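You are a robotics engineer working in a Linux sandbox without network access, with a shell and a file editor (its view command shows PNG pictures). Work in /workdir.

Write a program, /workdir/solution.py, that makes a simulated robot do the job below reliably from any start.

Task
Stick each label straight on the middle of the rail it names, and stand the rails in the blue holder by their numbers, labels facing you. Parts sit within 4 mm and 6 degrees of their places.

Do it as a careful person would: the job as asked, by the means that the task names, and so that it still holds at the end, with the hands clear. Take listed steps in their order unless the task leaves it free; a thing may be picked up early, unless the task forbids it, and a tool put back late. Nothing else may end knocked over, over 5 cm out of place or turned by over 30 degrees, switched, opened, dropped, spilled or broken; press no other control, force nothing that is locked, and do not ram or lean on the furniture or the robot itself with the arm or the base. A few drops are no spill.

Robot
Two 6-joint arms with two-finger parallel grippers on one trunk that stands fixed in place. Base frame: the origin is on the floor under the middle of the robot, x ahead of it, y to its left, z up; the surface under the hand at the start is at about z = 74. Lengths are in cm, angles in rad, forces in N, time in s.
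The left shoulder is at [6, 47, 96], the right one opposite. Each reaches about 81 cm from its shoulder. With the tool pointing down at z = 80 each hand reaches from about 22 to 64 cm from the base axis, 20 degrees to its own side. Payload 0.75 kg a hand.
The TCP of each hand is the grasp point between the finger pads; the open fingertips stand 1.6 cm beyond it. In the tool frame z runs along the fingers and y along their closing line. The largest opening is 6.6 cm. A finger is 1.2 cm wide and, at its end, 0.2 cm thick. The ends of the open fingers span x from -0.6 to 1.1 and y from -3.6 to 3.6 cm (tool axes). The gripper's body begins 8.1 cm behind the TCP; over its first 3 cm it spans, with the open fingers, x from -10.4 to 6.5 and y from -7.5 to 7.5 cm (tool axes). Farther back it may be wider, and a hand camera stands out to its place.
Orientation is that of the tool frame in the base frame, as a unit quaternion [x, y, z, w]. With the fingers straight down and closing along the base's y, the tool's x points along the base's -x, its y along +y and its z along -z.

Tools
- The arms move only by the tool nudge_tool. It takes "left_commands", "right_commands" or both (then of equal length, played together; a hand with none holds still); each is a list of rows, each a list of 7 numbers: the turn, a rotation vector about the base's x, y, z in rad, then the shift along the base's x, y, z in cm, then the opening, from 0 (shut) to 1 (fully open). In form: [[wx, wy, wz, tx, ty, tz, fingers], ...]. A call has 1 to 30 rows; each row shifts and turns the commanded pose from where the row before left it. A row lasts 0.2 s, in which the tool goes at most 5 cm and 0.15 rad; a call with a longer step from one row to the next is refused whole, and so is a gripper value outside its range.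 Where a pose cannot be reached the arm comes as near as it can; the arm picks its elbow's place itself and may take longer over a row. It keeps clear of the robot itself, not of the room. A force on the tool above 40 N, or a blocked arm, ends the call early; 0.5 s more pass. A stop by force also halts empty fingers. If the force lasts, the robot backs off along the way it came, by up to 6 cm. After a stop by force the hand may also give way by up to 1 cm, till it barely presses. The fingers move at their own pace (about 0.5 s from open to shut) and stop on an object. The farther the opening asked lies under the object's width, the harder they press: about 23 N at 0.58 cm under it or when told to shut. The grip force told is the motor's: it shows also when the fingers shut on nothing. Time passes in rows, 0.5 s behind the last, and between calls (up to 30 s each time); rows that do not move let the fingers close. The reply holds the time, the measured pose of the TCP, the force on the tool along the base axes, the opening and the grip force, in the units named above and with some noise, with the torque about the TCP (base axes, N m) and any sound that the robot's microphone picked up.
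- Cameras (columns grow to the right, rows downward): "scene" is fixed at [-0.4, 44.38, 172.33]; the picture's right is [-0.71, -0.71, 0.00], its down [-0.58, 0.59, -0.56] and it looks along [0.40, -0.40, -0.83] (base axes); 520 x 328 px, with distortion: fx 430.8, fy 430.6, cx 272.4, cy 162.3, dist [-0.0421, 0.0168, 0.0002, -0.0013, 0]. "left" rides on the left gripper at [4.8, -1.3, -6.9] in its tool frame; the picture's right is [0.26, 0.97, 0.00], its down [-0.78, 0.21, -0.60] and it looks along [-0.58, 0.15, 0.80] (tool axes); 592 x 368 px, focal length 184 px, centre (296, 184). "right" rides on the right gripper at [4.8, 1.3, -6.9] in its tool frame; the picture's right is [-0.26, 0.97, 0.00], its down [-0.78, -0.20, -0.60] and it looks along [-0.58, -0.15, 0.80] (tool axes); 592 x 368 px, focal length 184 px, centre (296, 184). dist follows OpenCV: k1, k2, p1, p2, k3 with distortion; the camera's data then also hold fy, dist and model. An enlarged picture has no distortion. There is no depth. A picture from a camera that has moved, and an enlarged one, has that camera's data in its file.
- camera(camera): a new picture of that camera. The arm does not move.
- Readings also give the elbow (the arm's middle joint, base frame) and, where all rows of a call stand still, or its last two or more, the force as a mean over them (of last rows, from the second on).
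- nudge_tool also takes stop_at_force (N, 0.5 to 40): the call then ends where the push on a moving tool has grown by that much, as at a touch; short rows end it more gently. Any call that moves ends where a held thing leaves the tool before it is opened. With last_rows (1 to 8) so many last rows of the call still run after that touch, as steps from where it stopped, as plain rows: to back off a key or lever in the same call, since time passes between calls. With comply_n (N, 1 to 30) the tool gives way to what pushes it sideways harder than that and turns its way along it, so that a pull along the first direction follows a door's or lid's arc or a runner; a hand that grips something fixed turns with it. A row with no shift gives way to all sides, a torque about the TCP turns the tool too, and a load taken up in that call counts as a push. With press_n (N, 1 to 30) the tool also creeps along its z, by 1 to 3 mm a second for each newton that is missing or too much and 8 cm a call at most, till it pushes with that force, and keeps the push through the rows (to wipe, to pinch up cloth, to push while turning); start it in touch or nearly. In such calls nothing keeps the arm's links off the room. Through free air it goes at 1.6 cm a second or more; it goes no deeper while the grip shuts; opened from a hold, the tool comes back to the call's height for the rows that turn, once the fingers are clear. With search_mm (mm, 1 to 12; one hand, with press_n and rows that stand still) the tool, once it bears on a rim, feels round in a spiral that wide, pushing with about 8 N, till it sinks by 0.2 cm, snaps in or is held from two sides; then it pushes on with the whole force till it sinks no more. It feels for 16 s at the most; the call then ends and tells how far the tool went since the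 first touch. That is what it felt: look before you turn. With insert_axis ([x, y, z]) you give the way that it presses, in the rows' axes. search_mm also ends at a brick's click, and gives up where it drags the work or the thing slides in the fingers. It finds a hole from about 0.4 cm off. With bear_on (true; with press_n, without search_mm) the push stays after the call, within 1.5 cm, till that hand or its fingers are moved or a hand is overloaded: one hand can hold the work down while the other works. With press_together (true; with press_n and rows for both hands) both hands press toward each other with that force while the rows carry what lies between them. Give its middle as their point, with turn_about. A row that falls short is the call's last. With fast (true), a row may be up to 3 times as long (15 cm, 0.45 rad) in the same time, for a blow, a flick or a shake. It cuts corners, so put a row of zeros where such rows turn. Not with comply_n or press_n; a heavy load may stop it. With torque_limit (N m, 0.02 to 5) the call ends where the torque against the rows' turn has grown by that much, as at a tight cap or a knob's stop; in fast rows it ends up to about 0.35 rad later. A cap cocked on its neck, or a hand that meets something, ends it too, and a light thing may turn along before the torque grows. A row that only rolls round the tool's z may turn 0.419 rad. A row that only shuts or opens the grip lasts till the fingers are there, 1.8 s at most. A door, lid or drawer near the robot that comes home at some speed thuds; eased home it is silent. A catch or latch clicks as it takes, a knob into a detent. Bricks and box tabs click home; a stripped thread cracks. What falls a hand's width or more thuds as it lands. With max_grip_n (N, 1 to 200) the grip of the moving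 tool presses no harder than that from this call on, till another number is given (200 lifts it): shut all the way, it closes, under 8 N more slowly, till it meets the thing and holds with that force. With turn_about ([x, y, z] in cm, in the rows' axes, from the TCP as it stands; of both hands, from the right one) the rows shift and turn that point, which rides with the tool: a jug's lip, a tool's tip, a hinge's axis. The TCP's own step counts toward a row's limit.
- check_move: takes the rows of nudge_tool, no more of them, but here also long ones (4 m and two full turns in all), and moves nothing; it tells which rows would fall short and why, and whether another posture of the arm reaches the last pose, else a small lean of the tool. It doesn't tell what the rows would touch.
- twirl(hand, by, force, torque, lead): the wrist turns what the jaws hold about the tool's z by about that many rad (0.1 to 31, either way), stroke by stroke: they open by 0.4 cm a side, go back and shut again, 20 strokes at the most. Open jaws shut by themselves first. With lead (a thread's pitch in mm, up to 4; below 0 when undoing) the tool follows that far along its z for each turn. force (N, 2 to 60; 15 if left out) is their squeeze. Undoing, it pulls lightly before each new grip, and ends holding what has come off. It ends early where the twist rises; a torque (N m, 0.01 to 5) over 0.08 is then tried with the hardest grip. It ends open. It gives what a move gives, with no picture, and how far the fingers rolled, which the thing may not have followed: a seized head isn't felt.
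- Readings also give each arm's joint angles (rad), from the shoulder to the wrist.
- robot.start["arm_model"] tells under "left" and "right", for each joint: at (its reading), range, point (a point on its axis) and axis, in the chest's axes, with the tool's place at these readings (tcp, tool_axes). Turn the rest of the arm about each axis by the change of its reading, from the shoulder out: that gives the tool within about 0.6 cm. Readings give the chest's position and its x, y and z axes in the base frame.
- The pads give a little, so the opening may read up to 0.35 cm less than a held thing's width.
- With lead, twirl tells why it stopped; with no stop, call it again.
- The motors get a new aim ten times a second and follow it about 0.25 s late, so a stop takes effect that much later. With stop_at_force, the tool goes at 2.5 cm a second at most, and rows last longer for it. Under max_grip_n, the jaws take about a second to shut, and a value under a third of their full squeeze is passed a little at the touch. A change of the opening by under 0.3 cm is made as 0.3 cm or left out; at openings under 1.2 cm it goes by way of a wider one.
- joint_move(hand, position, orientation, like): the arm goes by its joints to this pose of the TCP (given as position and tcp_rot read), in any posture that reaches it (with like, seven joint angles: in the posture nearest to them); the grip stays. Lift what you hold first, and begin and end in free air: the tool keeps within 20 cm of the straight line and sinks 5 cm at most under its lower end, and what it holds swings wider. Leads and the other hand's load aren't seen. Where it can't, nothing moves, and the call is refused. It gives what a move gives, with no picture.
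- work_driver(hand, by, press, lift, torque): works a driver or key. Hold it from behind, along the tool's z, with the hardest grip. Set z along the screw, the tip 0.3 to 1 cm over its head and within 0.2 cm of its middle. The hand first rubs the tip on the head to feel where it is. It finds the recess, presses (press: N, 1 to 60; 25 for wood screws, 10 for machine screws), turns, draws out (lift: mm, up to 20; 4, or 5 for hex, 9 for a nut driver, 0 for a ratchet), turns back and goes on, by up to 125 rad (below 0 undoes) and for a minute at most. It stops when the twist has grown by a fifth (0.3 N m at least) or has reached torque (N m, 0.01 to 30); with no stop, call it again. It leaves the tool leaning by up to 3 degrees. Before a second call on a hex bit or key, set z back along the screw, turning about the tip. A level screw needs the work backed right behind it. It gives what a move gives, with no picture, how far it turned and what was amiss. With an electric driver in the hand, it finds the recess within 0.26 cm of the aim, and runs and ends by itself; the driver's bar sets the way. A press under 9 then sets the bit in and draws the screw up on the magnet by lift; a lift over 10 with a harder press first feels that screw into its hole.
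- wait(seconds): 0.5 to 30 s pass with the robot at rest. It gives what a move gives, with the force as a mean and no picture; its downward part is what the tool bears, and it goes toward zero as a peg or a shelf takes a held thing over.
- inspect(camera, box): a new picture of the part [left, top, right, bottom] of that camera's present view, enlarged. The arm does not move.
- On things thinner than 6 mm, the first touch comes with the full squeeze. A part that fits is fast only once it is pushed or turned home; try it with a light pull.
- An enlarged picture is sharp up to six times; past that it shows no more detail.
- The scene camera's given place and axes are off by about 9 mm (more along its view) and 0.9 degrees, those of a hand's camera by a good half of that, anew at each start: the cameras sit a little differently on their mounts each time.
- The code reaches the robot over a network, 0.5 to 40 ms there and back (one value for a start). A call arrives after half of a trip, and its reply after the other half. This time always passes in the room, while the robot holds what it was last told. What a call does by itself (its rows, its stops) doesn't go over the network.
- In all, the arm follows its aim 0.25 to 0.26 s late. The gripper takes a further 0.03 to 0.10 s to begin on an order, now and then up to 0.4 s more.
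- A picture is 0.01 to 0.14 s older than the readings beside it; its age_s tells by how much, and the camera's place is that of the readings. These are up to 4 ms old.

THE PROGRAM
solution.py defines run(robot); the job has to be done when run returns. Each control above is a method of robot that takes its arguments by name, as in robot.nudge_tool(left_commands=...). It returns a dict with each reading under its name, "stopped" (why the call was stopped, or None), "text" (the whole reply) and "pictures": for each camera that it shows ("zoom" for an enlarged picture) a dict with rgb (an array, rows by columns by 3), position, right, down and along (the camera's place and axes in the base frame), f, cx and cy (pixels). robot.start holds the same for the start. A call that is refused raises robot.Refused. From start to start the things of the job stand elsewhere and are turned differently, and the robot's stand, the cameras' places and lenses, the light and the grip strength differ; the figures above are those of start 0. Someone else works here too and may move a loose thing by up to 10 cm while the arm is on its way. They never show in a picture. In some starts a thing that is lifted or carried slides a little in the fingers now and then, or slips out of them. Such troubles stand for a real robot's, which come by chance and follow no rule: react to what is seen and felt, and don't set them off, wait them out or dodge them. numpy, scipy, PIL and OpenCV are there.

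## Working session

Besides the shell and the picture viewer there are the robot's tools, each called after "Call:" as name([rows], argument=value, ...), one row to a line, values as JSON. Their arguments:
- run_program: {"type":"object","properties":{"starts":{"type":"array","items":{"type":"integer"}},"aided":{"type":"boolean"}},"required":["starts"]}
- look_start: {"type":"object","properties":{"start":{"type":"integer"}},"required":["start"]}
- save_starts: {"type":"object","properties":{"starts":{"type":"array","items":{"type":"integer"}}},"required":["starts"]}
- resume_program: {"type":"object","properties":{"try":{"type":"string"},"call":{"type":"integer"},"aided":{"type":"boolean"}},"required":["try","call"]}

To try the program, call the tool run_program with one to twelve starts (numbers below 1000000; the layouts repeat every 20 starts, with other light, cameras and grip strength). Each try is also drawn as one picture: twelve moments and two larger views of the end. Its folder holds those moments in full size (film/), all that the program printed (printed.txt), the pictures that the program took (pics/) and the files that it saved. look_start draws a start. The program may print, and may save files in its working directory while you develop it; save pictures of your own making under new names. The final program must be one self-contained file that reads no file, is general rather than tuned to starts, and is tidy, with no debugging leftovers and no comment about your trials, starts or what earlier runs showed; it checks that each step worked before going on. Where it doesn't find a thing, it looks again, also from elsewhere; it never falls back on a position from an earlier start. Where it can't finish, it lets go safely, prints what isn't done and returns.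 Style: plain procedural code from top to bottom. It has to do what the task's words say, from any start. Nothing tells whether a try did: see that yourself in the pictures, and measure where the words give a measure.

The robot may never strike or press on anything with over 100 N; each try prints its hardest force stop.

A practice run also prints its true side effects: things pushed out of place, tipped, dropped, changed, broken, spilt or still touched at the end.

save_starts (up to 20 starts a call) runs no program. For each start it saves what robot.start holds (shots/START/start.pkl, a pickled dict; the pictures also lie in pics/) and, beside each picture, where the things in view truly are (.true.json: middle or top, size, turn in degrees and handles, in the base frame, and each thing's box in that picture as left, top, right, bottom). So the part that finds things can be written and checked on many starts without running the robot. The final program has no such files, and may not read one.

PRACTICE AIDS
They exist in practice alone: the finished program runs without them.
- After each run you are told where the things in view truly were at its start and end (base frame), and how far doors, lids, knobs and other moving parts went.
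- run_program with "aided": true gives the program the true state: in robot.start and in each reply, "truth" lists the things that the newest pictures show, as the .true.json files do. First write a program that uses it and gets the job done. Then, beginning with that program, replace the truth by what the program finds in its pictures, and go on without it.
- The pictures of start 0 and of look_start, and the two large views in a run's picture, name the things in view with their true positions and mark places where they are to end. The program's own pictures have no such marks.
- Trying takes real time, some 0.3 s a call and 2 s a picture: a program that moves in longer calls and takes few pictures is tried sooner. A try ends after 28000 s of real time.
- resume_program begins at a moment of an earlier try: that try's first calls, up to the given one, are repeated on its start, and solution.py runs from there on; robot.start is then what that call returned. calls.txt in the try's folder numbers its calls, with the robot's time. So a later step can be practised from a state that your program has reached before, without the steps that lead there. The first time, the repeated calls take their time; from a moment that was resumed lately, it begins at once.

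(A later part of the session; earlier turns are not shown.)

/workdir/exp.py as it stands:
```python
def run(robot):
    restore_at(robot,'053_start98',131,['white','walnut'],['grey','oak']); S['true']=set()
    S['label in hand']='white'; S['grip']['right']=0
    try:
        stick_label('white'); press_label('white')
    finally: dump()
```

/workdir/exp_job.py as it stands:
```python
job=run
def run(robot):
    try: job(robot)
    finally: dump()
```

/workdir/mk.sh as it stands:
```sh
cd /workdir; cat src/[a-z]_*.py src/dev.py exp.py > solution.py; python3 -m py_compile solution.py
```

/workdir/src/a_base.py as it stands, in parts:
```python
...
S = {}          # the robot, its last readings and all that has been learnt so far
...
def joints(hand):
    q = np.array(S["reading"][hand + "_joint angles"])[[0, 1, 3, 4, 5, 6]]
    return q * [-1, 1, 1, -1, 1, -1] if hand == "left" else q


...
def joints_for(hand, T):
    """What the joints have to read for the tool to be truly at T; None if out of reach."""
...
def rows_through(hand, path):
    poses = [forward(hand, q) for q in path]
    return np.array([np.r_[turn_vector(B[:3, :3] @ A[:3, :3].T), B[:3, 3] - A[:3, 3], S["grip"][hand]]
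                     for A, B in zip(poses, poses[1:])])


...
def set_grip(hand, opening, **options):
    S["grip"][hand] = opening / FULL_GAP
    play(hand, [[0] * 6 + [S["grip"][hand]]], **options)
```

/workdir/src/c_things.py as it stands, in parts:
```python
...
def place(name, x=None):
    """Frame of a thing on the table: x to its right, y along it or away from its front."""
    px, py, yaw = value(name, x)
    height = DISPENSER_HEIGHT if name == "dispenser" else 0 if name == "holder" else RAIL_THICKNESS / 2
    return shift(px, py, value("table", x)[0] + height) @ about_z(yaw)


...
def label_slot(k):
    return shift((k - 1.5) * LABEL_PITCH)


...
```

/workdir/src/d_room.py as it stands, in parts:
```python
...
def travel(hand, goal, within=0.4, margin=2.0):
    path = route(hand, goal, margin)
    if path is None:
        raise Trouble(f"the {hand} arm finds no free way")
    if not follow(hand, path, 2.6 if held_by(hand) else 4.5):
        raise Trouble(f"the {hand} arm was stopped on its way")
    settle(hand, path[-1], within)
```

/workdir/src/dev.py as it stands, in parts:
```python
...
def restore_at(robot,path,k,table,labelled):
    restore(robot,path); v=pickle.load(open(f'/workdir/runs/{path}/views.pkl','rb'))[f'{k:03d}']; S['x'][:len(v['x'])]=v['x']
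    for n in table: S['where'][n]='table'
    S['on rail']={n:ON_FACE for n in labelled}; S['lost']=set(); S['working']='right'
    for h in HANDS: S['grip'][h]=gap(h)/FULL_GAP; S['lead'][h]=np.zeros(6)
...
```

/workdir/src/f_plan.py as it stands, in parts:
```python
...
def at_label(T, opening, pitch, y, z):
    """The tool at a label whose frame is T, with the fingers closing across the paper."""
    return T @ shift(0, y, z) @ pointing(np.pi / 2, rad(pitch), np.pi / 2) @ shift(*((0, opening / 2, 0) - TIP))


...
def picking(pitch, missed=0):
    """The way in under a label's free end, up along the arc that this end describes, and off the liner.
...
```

```bash
cd /workdir && cat src/d_room.py src/e_survey.py src/g_rails.py
```

```text
# ---------------------------------------------------------------- keeping clear

# balls (x, y, z, radius) that fill a shut finger, the hand and a label held by its end
FINGER_BALLS = np.array([(0.05, 0.1, 1.4, 0.2), (0.7, 0.1, 1.4, 0.2), (-0.2, 0.3, 0.5, 0.3), (0.8, 0.35, 0.5, 0.35),
                         (-0.4, 0.5, -0.6, 0.45), (0.8, 0.6, -0.6, 0.55), (-0.7, 0.8, -2, 0.7), (0.9, 1, -2, 0.9),
                         (-1, 1.3, -4, 1.2), (1.5, 1.4, -4, 1.4), (-1.3, 1.6, -6.3, 1.6), (1.3, 1.6, -6.3, 1.6)])
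HAND_BALLS = np.array([(x, y, -9.4, 1.7) for x in (-1, 1.2) for y in (-6.2, -3.7, -1.2, 1.2, 3.7, 6.2)]
                      + [(5.4, -1.3, -7.7, 1.6), (5.4, 1.3, -7.7, 1.6), (-8.6, 0, -11.9, 2.9), (-4.8, 0, -13, 2.4),
                         (0, 0, -12.5, 3.2), (0, 0, -16, 3.6), (0, 0, -20, 3.8)])
LABEL_BALLS = np.array([(x, 0, z, 0.6) for x in (-1.2, 0.4, 2) for z in (2.6, 4.4, 6.2)])
CLUTTER_TOP = 101.0
WRIST_BEND = 0.25       # the wrist is kept this far from straight, where the robot can't steer it
EASY_RANGE = np.array([[-2.97, -1.73, 0.6, -2.97, WRIST_BEND, -2.97], [2.97, 1.15, 2.86, 2.97, 2.14, 2.97]])


def map_table(views):
    """From several pictures: how far each cell is from the table's rim, and from unknown things on it."""
    plans = np.array([from_above(view, 0, ()) for view in views])
    green = cv2.morphologyEx(np.uint8((plans == KINDS.index("table")).any(0)), cv2.MORPH_OPEN, np.ones((5, 5)))
    _, parts, sizes, _ = cv2.connectedComponentsWithStats(green)
    top = np.zeros_like(green)
    cv2.fillConvexPoly(top, cv2.convexHull(cv2.findNonZero(np.uint8(parts == 1 + sizes[1:, 4].argmax()))), 1)
    clutter = top * (1 - green) * (plans != KINDS.index("unseen")).any(0)
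    clutter = cv2.morphologyEx(clutter, cv2.MORPH_OPEN, np.ones((9, 9)))
    S["to rim"], S["to clutter"] = (cv2.distanceTransform(m, cv2.DIST_L2, 5) * CELL for m in (top, 1 - clutter))


def on_map(name, points):
    cells = np.clip(np.rint((points[:, :2] - GRID[0, 0]) / CELL).astype(int), 0, np.array(GRID.shape[1::-1]) - 1)
    return S[name][cells[:, 1], cells[:, 0]]


def rail_balls(name, T):
    end = RAIL_LENGTH[name] / 2 - 0.7
    middles = apply(T, [(x, y, 0) for x in (-2.05, 0, 2.05) for y in np.linspace(-end, end, int(end) + 2)])
    return np.c_[middles, np.full(len(middles), 0.9)]


def room(but=()):
    """The boxes to keep clear of, stacked for room_around."""
    frames, halves = zip(*boxes(but))
    return inv(np.array(frames)), np.array(halves)


def room_around(balls, obstacles):
    """How near the balls come to each of the boxes, and to the unknown things."""
    frames, halves = obstacles
    points = balls[:, :3]
    out = np.abs(points @ frames[:, :3, :3].transpose(0, 2, 1) + frames[:, None, :3, 3]) - halves[:, None]
    to_boxes = norm(np.maximum(out, 0), axis=2) + np.minimum(out.max(2), 0)
    to_clutter = np.maximum(on_map("to clutter", points), points[:, 2] - CLUTTER_TOP)
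    return (np.vstack([to_boxes, to_clutter]) - balls[:, 3]).min(1)


def clearance(hand, q, obstacles, opening, load=None):
    """How near the arm, and the balls that it carries, come to each obstacle, to the arm itself and to the
    table, which the fingers' ends may touch."""
    q = q + joint_errors(hand, q)
    T, shoulder = forward(hand, q), SHOULDER[hand]
    finger = FINGER_BALLS + (0, opening / 2, 0, 0)
    tool = np.vstack([finger, finger * (1, -1, 1, 1), HAND_BALLS] + ([] if load is None else [load]))
    tool[:, :3] = apply(T, tool[:, :3])
    elbow = apply(shift(*shoulder) @ about_z(q[0]) @ about_y(q[1] + ELBOW_BEND), (0, 0, UPPER_ARM))
    forearm = np.c_[np.linspace(elbow, apply(T, (0, 0, -HAND)), 6), np.full(6, 3.6)]
    trunk = np.vstack([np.c_[np.linspace(shoulder, elbow, 7)[:6], [4.5, 4, 3.5, 3, 3, 3]], (*shoulder[:2], 87, 7)])
    to_self = norm(tool[:, None, :3] - trunk[:, :3], axis=2) - tool[:, 3:] - trunk[:, 3]
    body = tool[2 * len(finger):2 * len(finger) + len(HAND_BALLS)]
    lowest = min((body[:, 2] - body[:, 3]).min(), (tool[:, 2] - tool[:, 3]).min() + 1)
    return np.r_[room_around(np.vstack([tool, forearm]), obstacles), to_self.min(), lowest - value("table")[0]]


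def reach(hand, T):
    """Joint readings for a pose at which the arm works well; None if there are none."""
    q = joints_for(hand, T)
    return q if q is not None and (q > EASY_RANGE[0]).all() and (q < EASY_RANGE[1]).all() else None


def passable(hand, poses, obstacles, opening, least, load=None, step=2.5):
    """Whether the arm can go straight through the poses with more than the least clearance."""
    if any(reach(hand, T) is None for T in poses):
        return False
    path = line(hand, [poses[0], *poses], step)
    return bool(path) and all(q[4] > WRIST_BEND and clearance(hand, q, obstacles, opening, load).min() > least
                              for q in path)


def held_by(hand):
    return [name for name, where in S["where"].items() if where == hand]


def route(hand, goal, margin):
    """A joint path to a pose that keeps clear of everything, rising over things where needed."""
    held = held_by(hand)
    load = rail_balls(held[0], in_hand()) if held else LABEL_BALLS if S["label in hand"] and hand == "right" else None
    obstacles, opening = room(held), max(gap(hand), S["grip"][hand] * FULL_GAP)
    start, end = joints(hand), joints_for(hand, goal)
    if end is None:
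        return None
    ends = [(forward(hand, q), clearance(hand, q, obstacles, opening, load)) for q in (start, end)]

    def clear(path):
        for q in path:
            T = forward(hand, q)
            needed = np.minimum(*[near - 0.3 + 0.1 * norm(T[:3, 3] - E[:3, 3]) for E, near in ends]).clip(max=margin)
            if q[4] < min(WRIST_BEND, start[4] - 0.05) or (clearance(hand, q, obstacles, opening, load) < needed).any():
                return False
        return True

    def by_joints(*stops):
        return [q for a, b in zip(stops, stops[1:])
                for q in np.linspace(a, b, int(np.abs((b - a) * (50, 50, 40, 20, 25, 12)).max() / 2.5) + 2)[1:]]

    here = tool_pose(hand)
    rises = sorted(((a, b) for a in (0, 4, 8, 14, 20) for b in (0, 4, 8, 14, 20)), key=sum)
    for a, b in rises if held else ():
        path = line(hand, [here, shift(z=a) @ here, shift(z=b) @ goal, goal], 2.5)
        if path and clear(path):
            return path
    for a, b in rises:
        up, down = line(hand, [here, shift(z=a) @ here]), line(hand, [shift(z=b) @ goal] * 2 + [goal])
        if up and down and clear(path := up + by_joints(up[-1], down[0]) + down):
            return path
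    chance = np.random.default_rng(0)
    for _ in range(300):
        stops = [q + chance.normal((0, -0.3, -0.1, 0, 0.2, 0), (0.2, 0.2, 0.2, 0.3, 0.3, 0.3)) for q in (start, end)]
        stops = np.clip(stops, JOINT_RANGE[0] + 0.1, JOINT_RANGE[1] - 0.1)
        if clear(stops) and clear(path := by_joints(start, *stops, end)):
            return path
    return None


def travel(hand, goal, within=0.4, margin=2.0):
    path = route(hand, goal, margin)
    if path is None:
        raise Trouble(f"the {hand} arm finds no free way")
    if not follow(hand, path, 2.6 if held_by(hand) else 4.5):
        raise Trouble(f"the {hand} arm was stopped on its way")
    settle(hand, path[-1], within)


# ---------------------------------------------------------------- looking round

# TCP (y toward the arm's own side), heading toward the middle, pitch and roll in degrees
LOOKOUTS = [((32, 15, 106), 20, 92, 0), ((36, 10, 104), 0, 92, -90), ((38, 33, 104), 0, 88, -90),
            ((40, 25, 104), 15, 75, 0), ((32, 47, 106), 0, 92, 0)]
MORE_LOOKOUTS = [((40, 55, 104), 0, 80, -90), ((34, 8, 100), 60, 85, 0), ((34, 25, 100), 0, 108, 0),
                 ((42, 40, 105), 10, 68, 0), ((42, 10, 104), 25, 72, 0), ((34, 30, 100), 30, 95, 90)]
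FINGER_BOX = (148, 92, 444, 276)
THINGS = ("holder", "dispenser", *RAIL_LENGTH)
PRINT = np.array([(x, y, 0) for y in np.arange(1.0, 2.9, 0.1) for x in np.arange(-1.85, 1.9, 0.1)])
NUMERALS = {1: [[(0.15, 0.72), (0.52, 0.92), (0.52, 0.08)], [(0.12, 0.08), (0.92, 0.08)]],
            2: [[(0.14, 0.72), (0.27, 0.9), (0.7, 0.9), (0.84, 0.7), (0.66, 0.48), (0.14, 0.08), (0.9, 0.08)]],
            3: [[(0.14, 0.75), (0.3, 0.92), (0.7, 0.92), (0.83, 0.72), (0.6, 0.53), (0.38, 0.53), (0.7, 0.5),
                 (0.86, 0.28), (0.7, 0.08), (0.28, 0.08), (0.1, 0.25)]],
            4: [[(0.7, 0.02), (0.7, 0.93), (0.1, 0.29), (0.98, 0.29)]]}


def lookout(hand, where, heading, pitch, roll):
    side = 1 if hand == "left" else -1
    return shift(where[0], side * where[1], where[2]) @ pointing(-side * rad(heading), rad(pitch), -side * rad(roll))


def park(hand):
    travel(hand, lookout(hand, *LOOKOUTS[-1]), 1.5)


def take_turn(hand):
    """The arms work one at a time: the other one waits over its own side."""
    if S.get("working") not in (hand, None):
        park(S["working"])
    S["working"] = hand


def scan(view, names):
    """Measure the named things in a picture, the known ones first; returns those that it shows."""
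    return [name for name in sorted(names, key=lambda n: n not in S["where"]) if find(view, name)]


def survey():
    """Find everything, and learn on the way how the arms and cameras really sit."""
    for hand in HANDS:
        park(hand)
    views = []
    for lookouts in (LOOKOUTS, MORE_LOOKOUTS):
        for hand in ("right", "left"):
            for k, stand in enumerate(lookouts):
                if lookouts is MORE_LOOKOUTS and len(S["where"]) == len(THINGS):
                    break
                take_turn(hand)
                travel(hand, lookout(hand, *stand), 1.5)
                if k < 4:
                    set_grip(hand, (3.5, FULL_GAP)[k % 2])
                    measure_fingers(look(hand, FINGER_BOX))
                    set_grip(hand, FULL_GAP)
                views.append(look(hand))
                scan(views[-1], THINGS)
    missing = [name for name in THINGS if name not in S["where"]]
    if "holder" in missing or "dispenser" in missing:
        raise Trouble("can't find the " + " or the ".join(missing))
    map_table(views)


def viewpoints(hand, point, distance):
    """Free poses from which the camera looks down at a point, the best first."""
    radial, obstacles = yaw_of(point - SHOULDER[hand]), room()
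    load = LABEL_BALLS if S["label in hand"] and hand == "right" else None
    for pitch in (95, 80, 65):
        for heading, roll in ((0, 0), (0, 90), (0, -90), (45, 0), (-45, 0), (45, 90), (-45, -90)):
            T = shift(*point) @ pointing(radial + rad(heading), rad(pitch), rad(roll)) @ shift(z=-distance)
            if passable(hand, [T], obstacles, FULL_GAP, 3, load):
                yield T


def search(name, hands):
    """Look for a thing that isn't where it was: from over its last place, then from all the lookouts."""
    last = place(name)[:3, 3] if name in S["index"] else np.array([35.0, 0, 75])
    stands = [(hand, T) for hand in hands for T in list(viewpoints(hand, last, 24))[:2]]
    stands += [(hand, lookout(hand, *stand)) for hand in hands for stand in LOOKOUTS + MORE_LOOKOUTS]
    for hand, T in stands:
        take_turn(hand)
        travel(hand, T, 1.5)
        view = look(hand)
        if discover(view, name):
            scan(view, [other for other, where in S["where"].items() if where == "table" and other != name])
            return
        if name in S["on rail"] and is_standing(view, name):
            S["where"][name] = "holder"
            return
    raise DeadEnd(f"can't find the {name}")


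def doubt(name, by=0.5):
    """Allow for a thing having shifted a little."""
    i = S["index"][name]
    S["P"][i, i] += np.diag(np.square((by, by, by / 12)))


def sight(view, name):
    """Measure a thing afresh; True if the picture fixes its place well."""
    doubt(name)
    hand = view["hand"]
    if not find(view, name):
        return False
    _, H = sensitivity(lambda x: inv(camera_pose(view, x)) @ place(name, x), [hand, hand + " camera", name], S["x"])
    return np.diag(H @ S["P"] @ H.T)[:2].max() < 0.15 ** 2


def best_match(cost):
    """The one-to-one pairing of rows with columns that costs least."""
    return min(permutations(range(len(cost))), key=lambda p: sum(row[k] for row, k in zip(cost, p)))


def label_patch(view, T, area):
    """The tones in a part of the label that lies at T."""
    x, y = np.meshgrid(np.linspace(*area[:2], 24), np.linspace(*area[2:], 32))
    return tones(sample(view["light"], pixels(view, apply(inv(camera_pose(view)) @ T, np.dstack([x, y, 0 * x])))))


def shades(view, points):
    """The lightness at points given in the camera's axes, and which of them are in sight."""
    uv = pixels(view, points)
    return sample(np.log(view["light"].mean(2)), uv), sample(view["hidden"], uv, 1) == 0


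def copy_print(view, T):
    """The print on the upper part of the label that lies at T."""
    spread = np.diag(np.square((0.2, 0.2, 0.02, 0.005, 0.005, 0.01)))
    seen = fit_edges(view, LABEL_MODEL, inv(camera_pose(view)) @ T, spread, (3, 2, 2), view["hidden"])["pose"]
    return shades(view, apply(seen, [PRINT]))[0][0]


def match_print(view, name, T, tilts=(0,)):
    """Find the upper end of a label that lies near T, and may rise behind that end.  Returns its
    x, y, turn and tilt from there, or None if it isn't seen."""
    end, across, back = inv(camera_pose(view)) @ T @ shift(y=3), PRINT[:, 0], PRINT[:, 1] - 3
    guesses = np.array(list(product(np.arange(-1, 1.1, 0.2), np.arange(-1.6, 1.7, 0.2), (-0.08, 0, 0.08), tilts)))
    steps = np.array(list(product((0, -1, 1), repeat=4))) * (0.1, 0.1, 0.04, 0.08 * (len(tilts) > 1))
    for k in range(14):
        x, y, yaw, tilt = guesses.T[..., None]
        c, s, along = np.cos(yaw), np.sin(yaw), back * np.cos(tilt)
        got, seen = shades(view, apply(end, np.dstack([x + c * across - s * along, y + s * across + c * along,
                                                       -back * np.sin(tilt)])))
        share = seen.mean(1, keepdims=True) + 1e-6
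        a, b = ((v - (v * seen).mean(1, keepdims=True) / share) * seen for v in (got, S["print"][name]))
        likeness = (a * b).sum(1) / np.maximum(norm(a, axis=1), 0.25 * norm(b, axis=1) + 1e-6) / (norm(b, axis=1) + 1e-6)
        likeness *= np.minimum(share[:, 0] / 0.35, 1)
        best = guesses[likeness.argmax()]
        guesses = np.maximum(best + steps * 0.8 ** k, (-9, -9, -9, 0))
    say("match", name, best[:2].round(2), np.degrees(best[2:]).round(1), likeness.max().round(2))  # DEV
    return best if likeness.max() > 0.75 else None


def read_labels(views):
    """Which rail each label names, by its swatch, and which number it bears."""
    numerals = []
    for strokes in NUMERALS.values():
        canvas = np.zeros((32, 24), np.uint8)
        cv2.polylines(canvas, [np.int32(np.multiply(s, (24, 32))) for s in strokes], False, 255, 4)
        numerals.append(cv2.GaussianBlur(np.float32(canvas), (0, 0), 1.5).ravel())
    colour_cost, number_cost, prints = np.zeros((4, 4)), np.zeros((4, 4)), []
    for k in range(4):
        T = place("dispenser") @ label_slot(k)
        clear = [view for view in views if (kinds_at(view, apply(
            inv(camera_pose(view)) @ T, [rectangle(-2, 2, 1, 3)])) != KINDS.index("unseen")).all()]
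        if not clear:
            return False
        prints.append(np.mean([copy_print(view, T) for view in clear], axis=0))
        for view in clear:
            paper = np.median(label_patch(view, T, (-1.9, -1.7, -2.5, 2.5)), axis=(0, 1))
            swatch = np.median(label_patch(view, T, (0.3, 1.4, 1.4, 2.4)), axis=(0, 1)) - paper
            colour_cost[k] += [norm((swatch + COLOURS["white"][0] - COLOURS[name][0]) * (1, 2, 2))
                               for name in RAIL_LENGTH]
            ink = -label_patch(view, T, (-1.62, -0.3, 1.1, 2.78))[..., 0].ravel()
            number_cost[k] -= np.corrcoef(ink, numerals)[0, 1:]
    names = [list(RAIL_LENGTH)[k] for k in best_match(colour_cost)]
    S["on liner"], S["print"] = {name: label_slot(k) for k, name in enumerate(names)}, dict(zip(names, prints))
    S["number"] = {name: k + 1 for name, k in zip(names, best_match(number_cost))}
    say(colour_cost.round(1).tolist(), number_cost.round(1).tolist(), S["number"])  # DEV
    return True


def study_labels():
    """Look closely at the labels from several sides, which also trues up the right arm."""
    take_turn("right")
    views = []
    for heading, pitch, roll, distance in ((0, 95, 0, 14), (35, 70, 0, 14), (-35, 75, 90, 14), (10, 75, 90, 9),
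                                           (-35, 75, 0, 14), (0, 85, 0, 20), (0, 85, -90, 18), (0, 70, 0, 20)):
        T = place("dispenser") @ pointing(rad(90 + heading), rad(pitch), rad(roll)) @ shift(-2, 0, -distance)
        if passable("right", [T], room(), FULL_GAP, 2):
            travel("right", T, 1.0)
            before, view = place("dispenser"), look("right")
            if not find(view, "dispenser"):
                search("dispenser", ["right"])
            views = views + [view] if norm(difference(before, place("dispenser"))[:2]) < 1.5 else []
            if len(views) >= 3 and read_labels(views):
                return
    if not read_labels(views):
        raise Trouble("can't read the labels")


# ---------------------------------------------------------------- handling the rails

def check_place(hand, name, planned):
    """Measure a thing that the hand is about to work on; it has to be where the plan has it."""
    here = tool_pose(hand)
    seen = sight(look(hand), name)
    if not seen:
        slide(hand, shift(z=3) @ here, within=None)
        search(name, [hand] + [other for other in HANDS if other != hand])
    off = difference(planned, place(name))
    say("check", name, off[[0, 1, 5]].round(2), seen)  # DEV
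    if S["where"][name] != "table" or norm(off[:2]) > 1.5 or norm(off[3:]) > 0.12:
        raise Trouble(f"the {name} is not where it was")
    if not seen:
        take_turn(hand)
        travel(hand, here, 0.15)


def grips(hand, name):
    """Whether the rail is between the fingers; if not, it has to be looked for."""
    if abs(gap(hand) - RAIL_WIDTH) < 0.35:
        return True
    if S["where"][name] == hand:
        set_place(name, pose(name))
    S["lost"].add(name)
    return False


def check_grip(hand, name):
    if not grips(hand, name):
        raise Trouble(f"the {name} rail is not in the fingers")


def mask_held(view, name):
    cover(view, view["hidden"], apply(inv(mount(view["hand"])) @ in_hand(), corners(shape(name)[0][1])), 2)
    return view


def sight_held(hand, name, box=None):
    """Measure how the rail lies in the hand; returns the picture, or None if it doesn't show that."""
    check_grip(hand, name)
    view = look(hand, box)
    for scale, share in ((1, 0.86), (4, 0.75), (1, 0.6)):
        add_unknown("slip", value("slip") * (0, 1, 1, 1, 0, 0), (0.05, 0.25 * scale, 0.15 * scale, 0.04 * scale, 0.01, 0.01))
        if measure(view, in_sight(view, name, pose(name), model_of(name)), lambda x: inv(mount(hand, x)) @ in_hand(x),
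                   ["slip", hand + " camera"], view["hidden"], least=(40, share)):
            say("slip", value("slip").round(2))  # DEV
            return view
    say("held rail not measured")  # DEV
    return None


def take(hand, name, G):
    """Grip a lying rail across its width."""
    planned = place(name)
    take_turn(hand)
    set_grip(hand, FULL_GAP)
    travel(hand, UP @ planned @ G)
    check_place(hand, name, planned)
    slide(hand, shift(z=2.4) @ place(name) @ G, within=0.15)
    check_place(hand, name, place(name))
    if not creep(hand, place(name) @ G):
        raise Trouble(f"the fingers met something at the {name} rail")
    set_grip(hand, 0)
    show("shut", hand)  # DEV
    check_grip(hand, name)
    S["where"][name], S["grasp"], S["way"] = hand, G, [place(name)]
    add_unknown("slip", np.zeros(6), np.zeros(6))


def put_down(hand, name, T):
    """Lay the held rail at T, from over it, and let go."""
    sight_held(hand, name)
    slide(hand, shift(z=1.2) @ T @ inv(in_hand()), within=0.25)
    slide(hand, shift(z=0.05) @ T @ inv(in_hand()), step=1.0, within=None)
    check_grip(hand, name)
    set_place(name, pose(name))
    set_grip(hand, FULL_GAP)
    slide(hand, UP @ tool_pose(hand), within=None)
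    check_place(hand, name, place(name))


def put_back(hand, name):
    """Take a held rail back the way it came and let go of it."""
    check_grip(hand, name)
    nearest = 1 + np.argmin([norm(difference(pose(name), T) * (1, 1, 1, 15, 15, 15)) for T in S["way"][1:]])
    travel(hand, S["way"][nearest] @ inv(in_hand()))
    slide(hand, *[T @ inv(in_hand()) for T in S["way"][nearest:0:-1]], step=2.0, within=None)
    put_down(hand, name, S["way"][0])


def carry(name, hand, G, lift, goal):
    planned = place(name)
    take(hand, name, G)
    S["way"] += [place(name) @ inv(planned) @ T for T in lift]
    slide(hand, *[T @ G for T in S["way"][1:]], step=2.0, within=None)
    sight_held(hand, name)
    travel(hand, UP @ goal @ G)
    put_down(hand, name, goal)


def depth_in_pocket(hand, name):
    """Measure the held rail and the holder: how far the rail's lower end is under the holder's top."""
    view = sight_held(hand, name, FINGER_BOX)
    if view is None:
        raise Trouble(f"can't see how the {name} rail lies in the hand")
    if not refine(mask_held(view, name), "holder"):
        refine(mask_held(look(hand), name), "holder")
    say("end", apply(inv(over_pocket(name, 0) @ shift(y=-RAIL_LENGTH[name] / 2)) @ pose(name), (0, -RAIL_LENGTH[name] / 2, 0)).round(2), S["reading"][hand + "_ft_force"])  # DEV
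    return over_pocket(name, 0)[2, 3] - pose(name)[2, 3]


def insert(hand, name):
    """Line the rail up over its pocket and lower it; where it catches on the rim, lift it and try
    again a little aside."""
    for x, z in ((0, 0), (0, 0), (0, 1), (0, -1), (1, 0), (-1, 0), (1, 1), (-1, -1), (1, -1), (-1, 1)):
        aside = shift(0.45 * x, 0, 0.4 * z)
        for height in (1.2, 0.7):
            slide(hand, over_pocket(name, height) @ aside @ inv(in_hand()), step=1.0, within=0.12 * height)
            depth_in_pocket(hand, name)
        for height in (0.45, 0.2, -0.05):
            slide(hand, over_pocket(name, height) @ aside @ inv(in_hand()), within=None)
        for depth in (0.9, 2.4, HOLDER_HEIGHT - POCKET_FLOOR):
            slide(hand, over_pocket(name, -depth) @ aside @ inv(in_hand()), step=1.0, within=None)
            if depth_in_pocket(hand, name) < 0.7 * depth - 0.15:
                break
        else:
            return
    raise Trouble(f"the {name} rail won't go into its pocket")


def stand(name, hand, G, twist, drag):
    """Take a rail by its top end, raise it and lower it into its pocket."""
    take(hand, name, G)
    poses = raising(name, place(name), twist, drag)
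    S["way"] = poses + way_to_holder(name, poses[-1])
    slide(hand, *[T @ G for T in poses[1:]], step=2.0, within=None)
    depth_in_pocket(hand, name)
    slide(hand, *[T @ inv(in_hand()) for T in way_to_holder(name, poses[-1])], step=2.0, within=None)
    depth_in_pocket(hand, name)
    insert(hand, name)
    set_grip(hand, 6.3)
    S["where"][name] = "holder"
    slide(hand, tool_pose(hand) @ shift(z=-4), within=None)
    if not is_standing(look(hand), name):
        S["lost"].add(name)
        raise Trouble(f"the {name} rail doesn't stand in its pocket")
```

```bash
cd /workdir && cp exp_job.py exp.py && bash mk.sh && cat sm4.py lg2.sh ed.py && cp -r src src_old6
```

```text
import sys,re,glob
for pat in sys.argv[1:]:
  for d in sorted(glob.glob(f'runs/{pat}*')):
    try: L=open(d+'/log.txt').read().split('\n')
    except: continue
    stage=None; print(d[5:],open(d+'/printed.txt').read().count('Not done'))
    for l in L:
        if not l: continue
        t,r=l.split(']',1); r=r.strip(); k=t.split('#')[1]; v=[float(x) for x in re.findall(r'-?\d+\.?\d*',r)]
        if r.startswith('pick'): seq=[' #'+k,r[5:8]+r[-2:]]; stage='pick'; n=0
        if r.startswith('lifted'): seq.append(f'{v[0]:.0f}/{v[1]:.1f}')
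        if r.startswith('depth'): seq.append(f'd{v[0]:.1f}/{v[2]:.1f}')
        if r.startswith('match') and stage=='pick' and len(seq)==3: seq.append(f't{v[3]:.0f}'+('?' if v[4]<.75 else ''))
        if r.startswith('match'):
            m=v; n+=1
            if stage=='go': seq.append(f'{100*m[1]:.0f}'+('?' if m[4]<.75 else ''))
        if r.startswith('steer'): seq.append('steer')
        if r.startswith('peel'): seq.append('peel'); stage='lay'; n=1
        if r.startswith('aim'): stage='go'; seq.append(f'n{n-1} a{v[1]:.1f} |{100*m[1]:.0f}'); pin=True
        if r.startswith('dab') and stage=='go' and pin: seq.append(f'F{v[2]-v[1]:.0f}'); pin=False
        if r.startswith('LABEL'): print(' '.join(seq),'=>',*v); stage=None
        if r.startswith('SETBACK'): print('   #'+k,r)
        if r.startswith('held rail not'): print(f'   #{k} unmeasured')
    if stage: print(' '.join(seq))
bash lg.sh runs/$1 | awk -F'[# ]' -v a=$2 -v b=$3 '/^#/ && ($2>=a && $2<=b)' | sed 's/| dab [-0-9. ]*//g; s/match //' | cut -c1-${4:-150}
def sub(f,a,b):
    f='/workdir/src/'+f+'.py'; s=open(f).read(); assert s.count(a)==1,(f,a,s.count(a)); open(f,'w').write(s.replace(a,b))
def cut(f,a,b,new):
    f='/workdir/src/'+f+'.py'; s=open(f).read(); i=s.index(a); j=s.index(b,i) if b else len(s); open(f,'w').write(s[:i]+new+s[j:])
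```

Call:
run_program(starts=[121,123,124,125], aided=true)

```text
start 121: the program ran to its end; ended at 1293 s after 1146 calls; force stops 3, the hardest at 60 N; side effects: none; picture: runs/065_start121/film.png
truly, at the start (base frame, cm): walnut rail middle [38.5, -2.7, 74.9], turned -75.0 degrees; walnut rail label middle [25.1, -53.8, 81.6], turned -116.0 degrees; white rail middle [42.3, 23.5, 74.9], turned 79.0 degrees; white rail label middle [30.2, -43.0, 81.6], turned -116.0 degrees; oak rail middle [32.8, 8.7, 74.9], turned -95.0 degrees; oak rail label middle [22.5, -59.2, 81.6], turned -116.0 degrees; grey rail middle [26.2, -26.7, 74.9], turned -3.0 degrees; grey rail label middle [27.6, -48.4, 81.6], turned -116.0 degrees; labelling leaflet middle [67.6, -30.3, 87.3], turned -98.0 degrees; part label dispenser middle [30.1, -52.9, 77.7], turned -116.0 degrees
truly, at the end (base frame, cm): walnut rail middle [42.0, -12.3, 86.8], turned -90.0 degrees; walnut rail label middle [41.1, -12.2, 86.9], turned -90.0 degrees; white rail middle [42.0, -19.4, 85.3], turned 90.0 degrees; white rail label middle [41.0, -19.5, 85.3], turned -90.0 degrees; oak rail middle [41.9, -26.7, 83.8], turned -90.0 degrees; oak rail label middle [41.0, -26.8, 83.7], turned -90.0 degrees; grey rail middle [29.9, -20.8, 74.9], turned -15.0 degrees; grey rail label middle [30.6, -49.7, 81.5], turned -114.0 degrees; part label dispenser middle [30.5, -53.1, 77.7], turned -116.0 degrees
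Not done: the grey rail has no label.
Not done: the grey rail is not in the holder.

start 123: the program ran to its end; ended at 909 s after 832 calls; force stops 0; side effects: none; picture: runs/065_start123/film.png
truly, at the start (base frame, cm): walnut rail middle [43.4, -1.5, 74.9], turned -97.0 degrees; walnut rail label middle [35.6, -46.2, 81.6], turned -67.0 degrees; white rail middle [51.2, 17.5, 74.9], turned -88.0 degrees; white rail label middle [31.0, -35.1, 81.6], turned -67.0 degrees; oak rail middle [38.2, 8.6, 74.9], turned -89.0 degrees; oak rail label middle [37.9, -51.8, 81.6], turned -67.0 degrees; grey rail middle [36.5, -17.1, 74.9], turned 59.0 degrees; grey rail label middle [33.3, -40.7, 81.6], turned -67.0 degrees; part label dispenser middle [38.3, -41.9, 77.7], turned -67.0 degrees
truly, at the end (base frame, cm): walnut rail middle [52.0, -12.3, 86.8], turned -90.0 degrees; walnut rail label middle [51.0, -12.3, 86.9], turned -90.0 degrees; white rail middle [52.0, -19.5, 85.3], turned -90.0 degrees; white rail label middle [51.1, -19.4, 85.4], turned -90.0 degrees; oak rail middle [52.0, -26.7, 83.8], turned 90.0 degrees; oak rail label middle [51.1, -26.9, 83.7], turned -90.0 degrees; grey rail middle [52.0, -33.8, 82.3], turned 90.0 degrees; grey rail label middle [51.1, -33.8, 82.3], turned -90.0 degrees; part label dispenser middle [38.3, -41.9, 77.7], turned -67.0 degrees

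start 124: the program ran to its end; ended at 1094 s after 1008 calls; force stops 0; side effects: none; picture: runs/065_start124/film.png
truly, at the start (base frame, cm): walnut rail middle [30.3, 8.8, 74.9], turned -97.0 degrees; walnut rail label middle [30.9, -50.4, 81.6], turned -96.0 degrees; white rail middle [34.3, 30.3, 74.9], turned -111.0 degrees; white rail label middle [32.2, -38.5, 81.6], turned -96.0 degrees; oak rail middle [31.5, 18.7, 74.9], turned -83.0 degrees; oak rail label middle [30.2, -56.4, 81.6], turned -96.0 degrees; grey rail middle [25.9, -14.2, 74.9], turned -102.0 degrees; grey rail label middle [31.5, -44.4, 81.6], turned -96.0 degrees
truly, at the end (base frame, cm): walnut rail middle [42.0, -2.3, 86.8], turned 90.0 degrees; walnut rail label middle [41.1, -2.2, 86.8], turned -90.0 degrees; white rail middle [42.0, -9.5, 85.3], turned -90.0 degrees; white rail label middle [41.0, -9.6, 85.1], turned -90.0 degrees; oak rail middle [41.9, -16.7, 83.8], turned 90.0 degrees; oak rail label middle [41.0, -16.7, 83.7], turned -90.0 degrees; grey rail middle [41.9, -23.9, 82.3], turned -90.0 degrees; grey rail label middle [41.0, -23.9, 82.1], turned -90.0 degrees; part label dispenser middle [35.3, -47.9, 77.7], turned -97.0 degrees

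start 125: the program ran to its end; ended at 1001 s after 914 calls; force stops 0; side effects: none; picture: runs/065_start125/film.png
truly, at the start (base frame, cm): walnut rail middle [29.4, 9.4, 74.9], turned -88.0 degrees; walnut rail label middle [29.8, -47.3, 81.6], turned -83.0 degrees; white rail middle [42.6, 31.5, 74.9], turned -116.0 degrees; white rail label middle [28.5, -35.3, 81.6], turned -83.0 degrees; oak rail middle [23.7, 17.0, 74.9], turned -91.0 degrees; oak rail label middle [30.5, -53.2, 81.6], turned -83.0 degrees; grey rail middle [26.9, -15.8, 74.9], turned -60.0 degrees; grey rail label middle [29.1, -41.3, 81.6], turned -83.0 degrees; labelling leaflet middle [65.6, -10.5, 87.3], turned -80.0 degrees
truly, at the end (base frame, cm): walnut rail middle [42.1, -2.3, 86.8], turned 90.0 degrees; walnut rail label middle [41.1, -2.3, 87.0], turned -90.0 degrees; white rail middle [42.0, -9.5, 85.3], turned -90.0 degrees; white rail label middle [41.0, -9.4, 85.2], turned -90.0 degrees; oak rail middle [42.0, -16.6, 83.8], turned 90.0 degrees; oak rail label middle [41.1, -16.5, 83.7], turned -90.0 degrees; grey rail middle [42.0, -23.9, 82.3], turned -90.0 degrees; grey rail label middle [41.0, -24.0, 82.2], turned -90.0 degrees; part label dispenser middle [33.6, -43.8, 77.7], turned -83.0 degrees
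```

```bash
cd /workdir && python3 sm4.py 065; python3 sm4.py 057_start121
```

```text
065_start121 2
   #27 SETBACK the right arm is held back
   #31 SETBACK the grey label stayed on the dispenser
   #35 SETBACK the grey label stayed on the dispenser
   #37 SETBACK the oak is not where it was
   #48 SETBACK the right arm is held back
 #48 oak80 0/0.7 t0 d0.8/-0.1 n7 a0.4 |2 1 -4 -10 -11 -11 -10 -12 F133 -5 -7 -10 => 0.05 -0.1 -0.0
 #96 whi75 19/0.5 t0 d0.5/-0.1 n6 a0.2 |2 -5 -6 -7 -8 -7 -9 -12 F134 -6 -5 -6 => 0.1 -0.06 0.0
   #117 SETBACK no way to handle the white rail where it lies
   #124 SETBACK the right arm is held back
 #124 wal80 0/0.7 t0 d0.7/-0.1 n1 a0.5 |-81 24 18 17 15 peel peel n0 a0.5 |-2 15 13 10 10 12 14 13 F79 20 18 11 => -0.06 0.11 -0.01
   #200 SETBACK the grey label stayed on the dispenser
   #201 SETBACK the fingers met something at the label
   #202 SETBACK the fingers met something at the label
   #228 SETBACK the grey label stayed on the dispenser
 #228 gre65
065_start123 0
 #26 gre70 0/0.3 t0 d0.7/-0.2 n7 a0.3 |2 3 -1 -5 -6 -5 -5 -6 F99 5 -7 -6 => 0.06 -0.06 -0.01
 #63 oak65 0/0.4 t0 d1.0/-0.0 n8 a0.5 |6 -15 -14 -17 -21 -21 -20 -21 F99 -17 -20 -20 => 0.15 -0.2 -0.0
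 #104 whi70 0/0.5 t0 d0.7/-0.1 n6 a0.3 |4 9 10 1 4 -2 3 1 F95 3 13 -0 => -0.08 0.0 -0.0
 #147 wal65 0/0.6 t0 d0.8/-0.1 n6 a0.2 |10 9 11 3 10 12 17 3 F91 20 21 10 => -0.01 0.1 -0.01
065_start124 0
   #30 SETBACK the grey label stayed on the dispenser
   #56 SETBACK the right arm can't reach
 #30 gre70 18/0.9 t0 d0.9/0.6 n7 a0.6 |-7 -7 -0 peel peel n10 a0.5 |10 4 3 3 86 steer -6 steer 15 3 -2 steer 3 -25 F88 -24 -24 -25 => -0.02 -0.24 0.03
 #98 oak70 0/0.3 t0 d0.3/0.6 n6 a0.3 |9 -4 -7 -8 -17 -10 -10 -6 F90 -7 -9 -10 => -0.04 -0.1 0.0
 #134 whi70 0/0.4 t0 d0.4/0.6 n7 a0.2 |1 -0 -18 -19 -18 -22 -15 -19 F89 -22 -24 -25 => 0.07 -0.25 -0.0
 #174 wal75 0/0.5 t0 d0.5/0.7 n7 a0.4 |15 8 4 3 1 3 F89 10 7 2 => -0.14 0.02 0.0
065_start125 0
 #26 gre70 0/0.6 t0 d0.8/0.3 n14 a0.3 |-8 -6 -12 -15 -16 -13 -16 -14 F89 -13 -14 -13 => 0.1 -0.13 0.01
   #66 SETBACK the oak is not where it was
 #71 oak65 0/0.4 t0 d0.6/0.0 n8 a0.2 |1 -2 -5 -5 -6 -7 -6 -8 F89 -7 -10 -10 => -0.04 -0.1 0.0
 #109 whi70 0/0.5 t0 d0.9/0.2 n8 a0.4 |3 -6 -8 -9 -9 -10 -9 -14 F90 -13 -17 -14 => -0.09 -0.14 -0.02
 #149 wal70 0/0.5 t0 d0.7/0.1 n7 a0.3 |19 6 -4 peel n8 a0.2 |-9 -7 -11 -11 -14 -2 -5 18 F90 28 25 23 => 0.0 0.23 0.0
057_start121 2
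 #26 gre70 n6 a0.1 |-8 -9 -10 -11 -13 -13 -14 F9 -14 -8 -6 => -0.02 -0.06 -0.01
 #112 whi75 n7 a0.1 |4 -6 -9 -10 -10 -9 -5 F7 -0 -3 -5 => -0.07 -0.05 -0.0
   #153 SETBACK the walnut label stayed on the dispenser
 #153 wal80 n8 a0.5 |-38 31? 51? 101? -154? F8 -172? -120? -182? -189? -176?
```

```bash
cd /workdir && sed -n 1,60p runs/065_start121/log.txt | cut -c1-200; grep -n "short\|SETBACK\|pick" runs/065_start121/log.txt | cut -c1-200
```

```text
[103s #21] [[0.6, 1.1, 0.2, 1.0], [0.1, 2.6, 1.5, 1.3], [1.9, 2.8, 3.4, 0.4], [2.6, 0.3, 2.5, 1.9]] [[-0.4, -0.8, -0.6, 0.0], [0.2, 0.1, -0.3, -1.6], [-2.4, -1.2, -0.5, -0.1], [-0.7, -0.9, -1.3, -0.3]
[103s #21] carry grey right [ 30. -21.]
[117s #22] check grey [ 0.06  0.19 -0.  ] True
[118s #23] check grey [-0.    0.04 -0.  ] True
[125s #23] shut [ 26.21 -26.85  75.84] [-1.3, -0.9, 1.3] gap 5.44 24.2  
[126s #24] slip [ 0.   -0.38  0.16 -0.02  0.   -0.  ]
[128s #25] slip [ 0.   -0.36  0.19 -0.02  0.   -0.  ]
[132s #26] check grey [ 0.05  0.01 -0.  ] True
[132s #26] short {70: 0}
[132s #26] pick grey 70
[143s #27] check dispenser [-0.04 -0.06  0.  ] True
[146s #27] SETBACK the right arm is held back
[146s #27]   reading None [6.59, 3.59]
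[146s #27]   truth [[29.9, -20.8, 74.9], -15.0, 0]
[147s #27] short {70: 0.9, 75: 0}
[147s #27] pick grey 75
[150s #28] check dispenser [-0.01  0.06 -0.  ] True
[153s #29] check dispenser [ 0.01 -0.04  0.  ] True
[165s #29] lifted 0 -0.97 0.8
[165s #30] match grey [-0.1   0.76] [0.4 0.3] 0.95
[169s #31] depth -6.16 [ 0.06 -1.33]
[169s #31] match grey [-0.1   0.75] [0.9 0. ] 0.98
[169s #31] SETBACK the grey label stayed on the dispenser
[169s #31]   reading None [6.59, 0.0]
[169s #31]   truth [[29.9, -20.8, 74.9], -15.0, 0]
[172s #31] short {70: 0}
[172s #31] pick grey 70
[174s #32] check dispenser [-0.03 -0.06  0.  ] True
[176s #33] check dispenser [-0.01  0.    0.  ] True
[186s #33] lifted 0 -0.85 1.7
[186s #34] match grey [-0.06  1.67] [1.7 0. ] 0.96
[190s #35] depth -6.35 [ 0.09 -1.46]
[190s #35] match grey [-0.09  1.64] [1.9 0. ] 0.99
[190s #35] SETBACK the grey label stayed on the dispenser
[190s #35]   reading None [6.59, 0.0]
[190s #35]   truth [[29.9, -20.8, 74.9], -15.0, 0]
[193s #35] carry oak right [ 44. -54.]
[214s #37] check oak [ 0.08  8.02 -0.  ] False
[214s #37] SETBACK the oak is not where it was
[214s #37]   reading None [6.59, 6.55]
[214s #37]   truth [[40.8, 7.9, 74.9], -95.0, 0]
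[216s #37] carry oak left [32.  6.]
[241s #38] check oak [-0.1   0.06  0.  ] True
[243s #39] check oak [ 0.03  0.05 -0.  ] True
[250s #39] shut [40.71  7.55 76.3 ] [1.3, -0.9, 2.6] gap 5.44 23.4  
[251s #40] slip [ 0.   -0.07 -0.16  0.01  0.    0.  ]
[261s #41] slip [ 0.   -0.04 -0.18  0.01  0.   -0.  ]
[266s #42] check oak [0.01 0.08 0.  ] True
[266s #42] carry oak right [ 44. -54.]
[287s #43] check oak [-0.08 -0.12 -0.  ] True
[289s #44] check oak [-0.01  0.05 -0.  ] True
[297s #44] shut [31.54  6.   76.16] [-0.4, -0.7, -1.0] gap 5.44 23.8  
[298s #45] slip [ 0.    0.14 -0.08 -0.    0.   -0.  ]
[306s #46] slip [-0.01  0.15 -0.09 -0.    0.    0.  ]
[310s #47] check oak [ 0.    0.01 -0.  ] True
[310s #47] short {75: 0}
[310s #47] pick oak 75
[324s #48] check dispenser [-0.03  0.09  0.  ] True
[327s #48] SETBACK the right arm is held back
[327s #48]   reading None [6.59, 4.81]
9:[132s #26] short {70: 0}
10:[132s #26] pick grey 70
12:[146s #27] SETBACK the right arm is held back
15:[147s #27] short {70: 0.9, 75: 0}
16:[147s #27] pick grey 75
23:[169s #31] SETBACK the grey label stayed on the dispenser
26:[172s #31] short {70: 0}
27:[172s #31] pick grey 70
34:[190s #35] SETBACK the grey label stayed on the dispenser
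39:[214s #37] SETBACK the oak is not where it was
56:[310s #47] short {75: 0}
57:[310s #47] pick oak 75
59:[327s #48] SETBACK the right arm is held back
62:[329s #48] short {75: 1.9, 80: 0.4}
63:[329s #48] pick oak 80
159:[626s #96] short {75: 0}
160:[626s #96] pick white 75
215:[735s #117] SETBACK no way to handle the white rail where it lies
225:[800s #123] short {75: 0}
226:[800s #123] pick walnut 75
228:[821s #124] SETBACK the right arm is held back
231:[822s #124] short {75: 2.6, 80: 0.7}
232:[822s #124] pick walnut 80
344:[1110s #196] short {70: 0}
345:[1110s #196] pick grey 70
352:[1141s #200] SETBACK the grey label stayed on the dispenser
355:[1143s #200] short {65: 0}
356:[1143s #200] pick grey 65
358:[1149s #201] SETBACK the fingers met something at the label
361:[1152s #201] short {65: 0}
362:[1152s #201] pick grey 65
364:[1156s #202] SETBACK the fingers met something at the label
392:[1246s #224] short {65: 0}
393:[1246s #224] pick grey 65
400:[1278s #228] SETBACK the grey label stayed on the dispenser
403:[1281s #228] short {65: 0}
404:[1281s #228] pick grey 65
```

View /workdir/runs/065_start121/film.png

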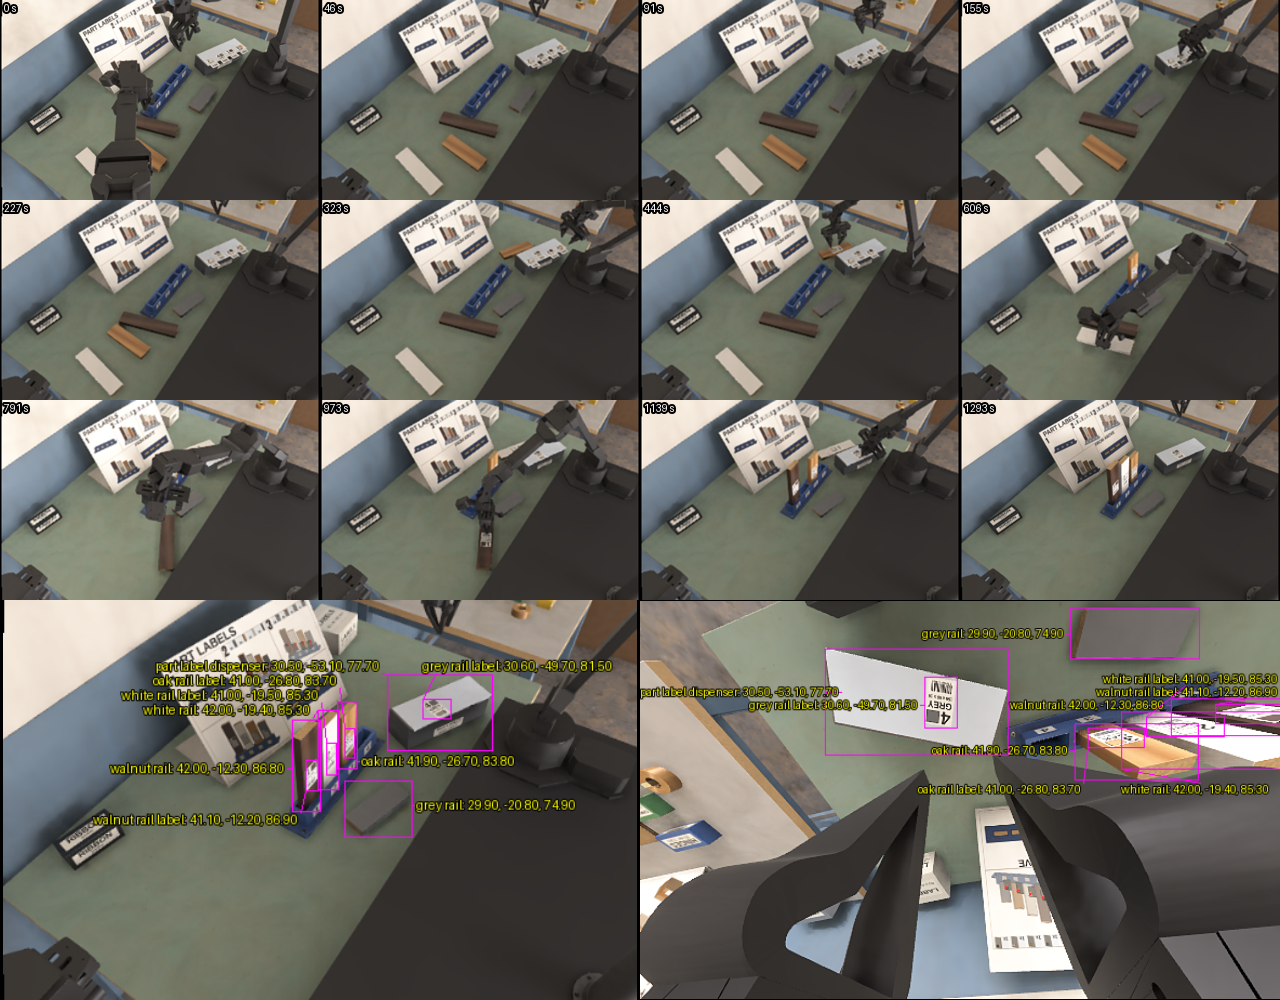

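```bash
cd /workdir && ls runs/065_start121 | head -20; grep -n "check_move" runs/065_start121/calls.txt | head; sed -n 95,135p runs/065_start121/calls.txt | cut -c1-260
```

```text
001.jpg
002.jpg
003.jpg
004.jpg
005.jpg
006.jpg
007.jpg
008.jpg
009.jpg
010.jpg
011.jpg
012.jpg
013.jpg
014.jpg
015.jpg
016.jpg
017.jpg
018.jpg
019.jpg
020.jpg
81:81 132.2 s check_move
93:93 147.3 s check_move
94:94 147.3 s check_move
122:122 171.6 s check_move
222:222 313.2 s check_move
234:234 332.7 s check_move
235:235 332.7 s check_move
501:501 629.0 s check_move
653:653 802.4 s check_move
666:666 825.6 s check_move
95 148.6 s nudge_tool
96 150.1 s nudge_tool
97 150.1 s camera
98 151.2 s nudge_tool
99 151.9 s nudge_tool
100 152.7 s nudge_tool
101 152.7 s camera
102 153.6 s nudge_tool
103 154.4 s nudge_tool
104 155.1 s nudge_tool
105 156.3 s nudge_tool
106 157.6 s nudge_tool
107 158.8 s nudge_tool
108 159.6 s nudge_tool
109 160.3 s nudge_tool
110 161.5 s nudge_tool
111 162.8 s nudge_tool
112 164.0 s nudge_tool
113 165.3 s nudge_tool
114 166.3 s wait
115 166.3 s camera
116 167.6 s nudge_tool
117 169.2 s nudge_tool
118 169.2 s camera
119 170.2 s wait
120 170.7 s inspect
121 171.6 s nudge_tool
122 171.6 s check_move
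123 172.6 s nudge_tool
124 174.5 s nudge_tool
125 174.5 s camera
126 175.6 s nudge_tool
127 176.3 s nudge_tool
128 176.4 s camera
129 177.2 s nudge_tool
130 178.1 s nudge_tool
131 178.8 s nudge_tool
132 180.1 s nudge_tool
133 180.8 s nudge_tool
134 181.5 s nudge_tool
135 182.8 s nudge_tool
```

```bash
cd /workdir && cat > exp.py <<'EOF'
def run(robot):
    restore_at(robot,'065_start121',26,['grey','oak','white','walnut'],[])
    S['on liner']={n:label_slot(k) for k,n in enumerate(['white','grey','walnut','oak'])}
    S['missed']={}
    def chk(name,pitch):
        T=place('dispenser')@S['on liner'][name]
        poses=[at_label(T,*row) for row in picking(pitch)[0]]
        path=[joints_for('right',G) for G in poses]
        if any(q is None for q in path): print(name,pitch,'none'); return
        rows=rows_through('right',[*np.linspace(joints('right'),path[0],9),*path[1:]])
        print(name,pitch,robot.check_move(right_commands=rows.tolist())['text'][:700])
    for p in (60,70,75): chk('grey',p)
    T=place('dispenser')@S['on liner']['grey']
    set_grip('right',3.6); travel('right',at_label(T,*picking(70)[0][0]))
    print('near')
    for p in (60,70,75): chk('grey',p)
    set_grip('right',6.6)
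    print('open')
    for p in (70,): chk('grey',p)
EOF
bash mk.sh
```

```text
(no output)
```

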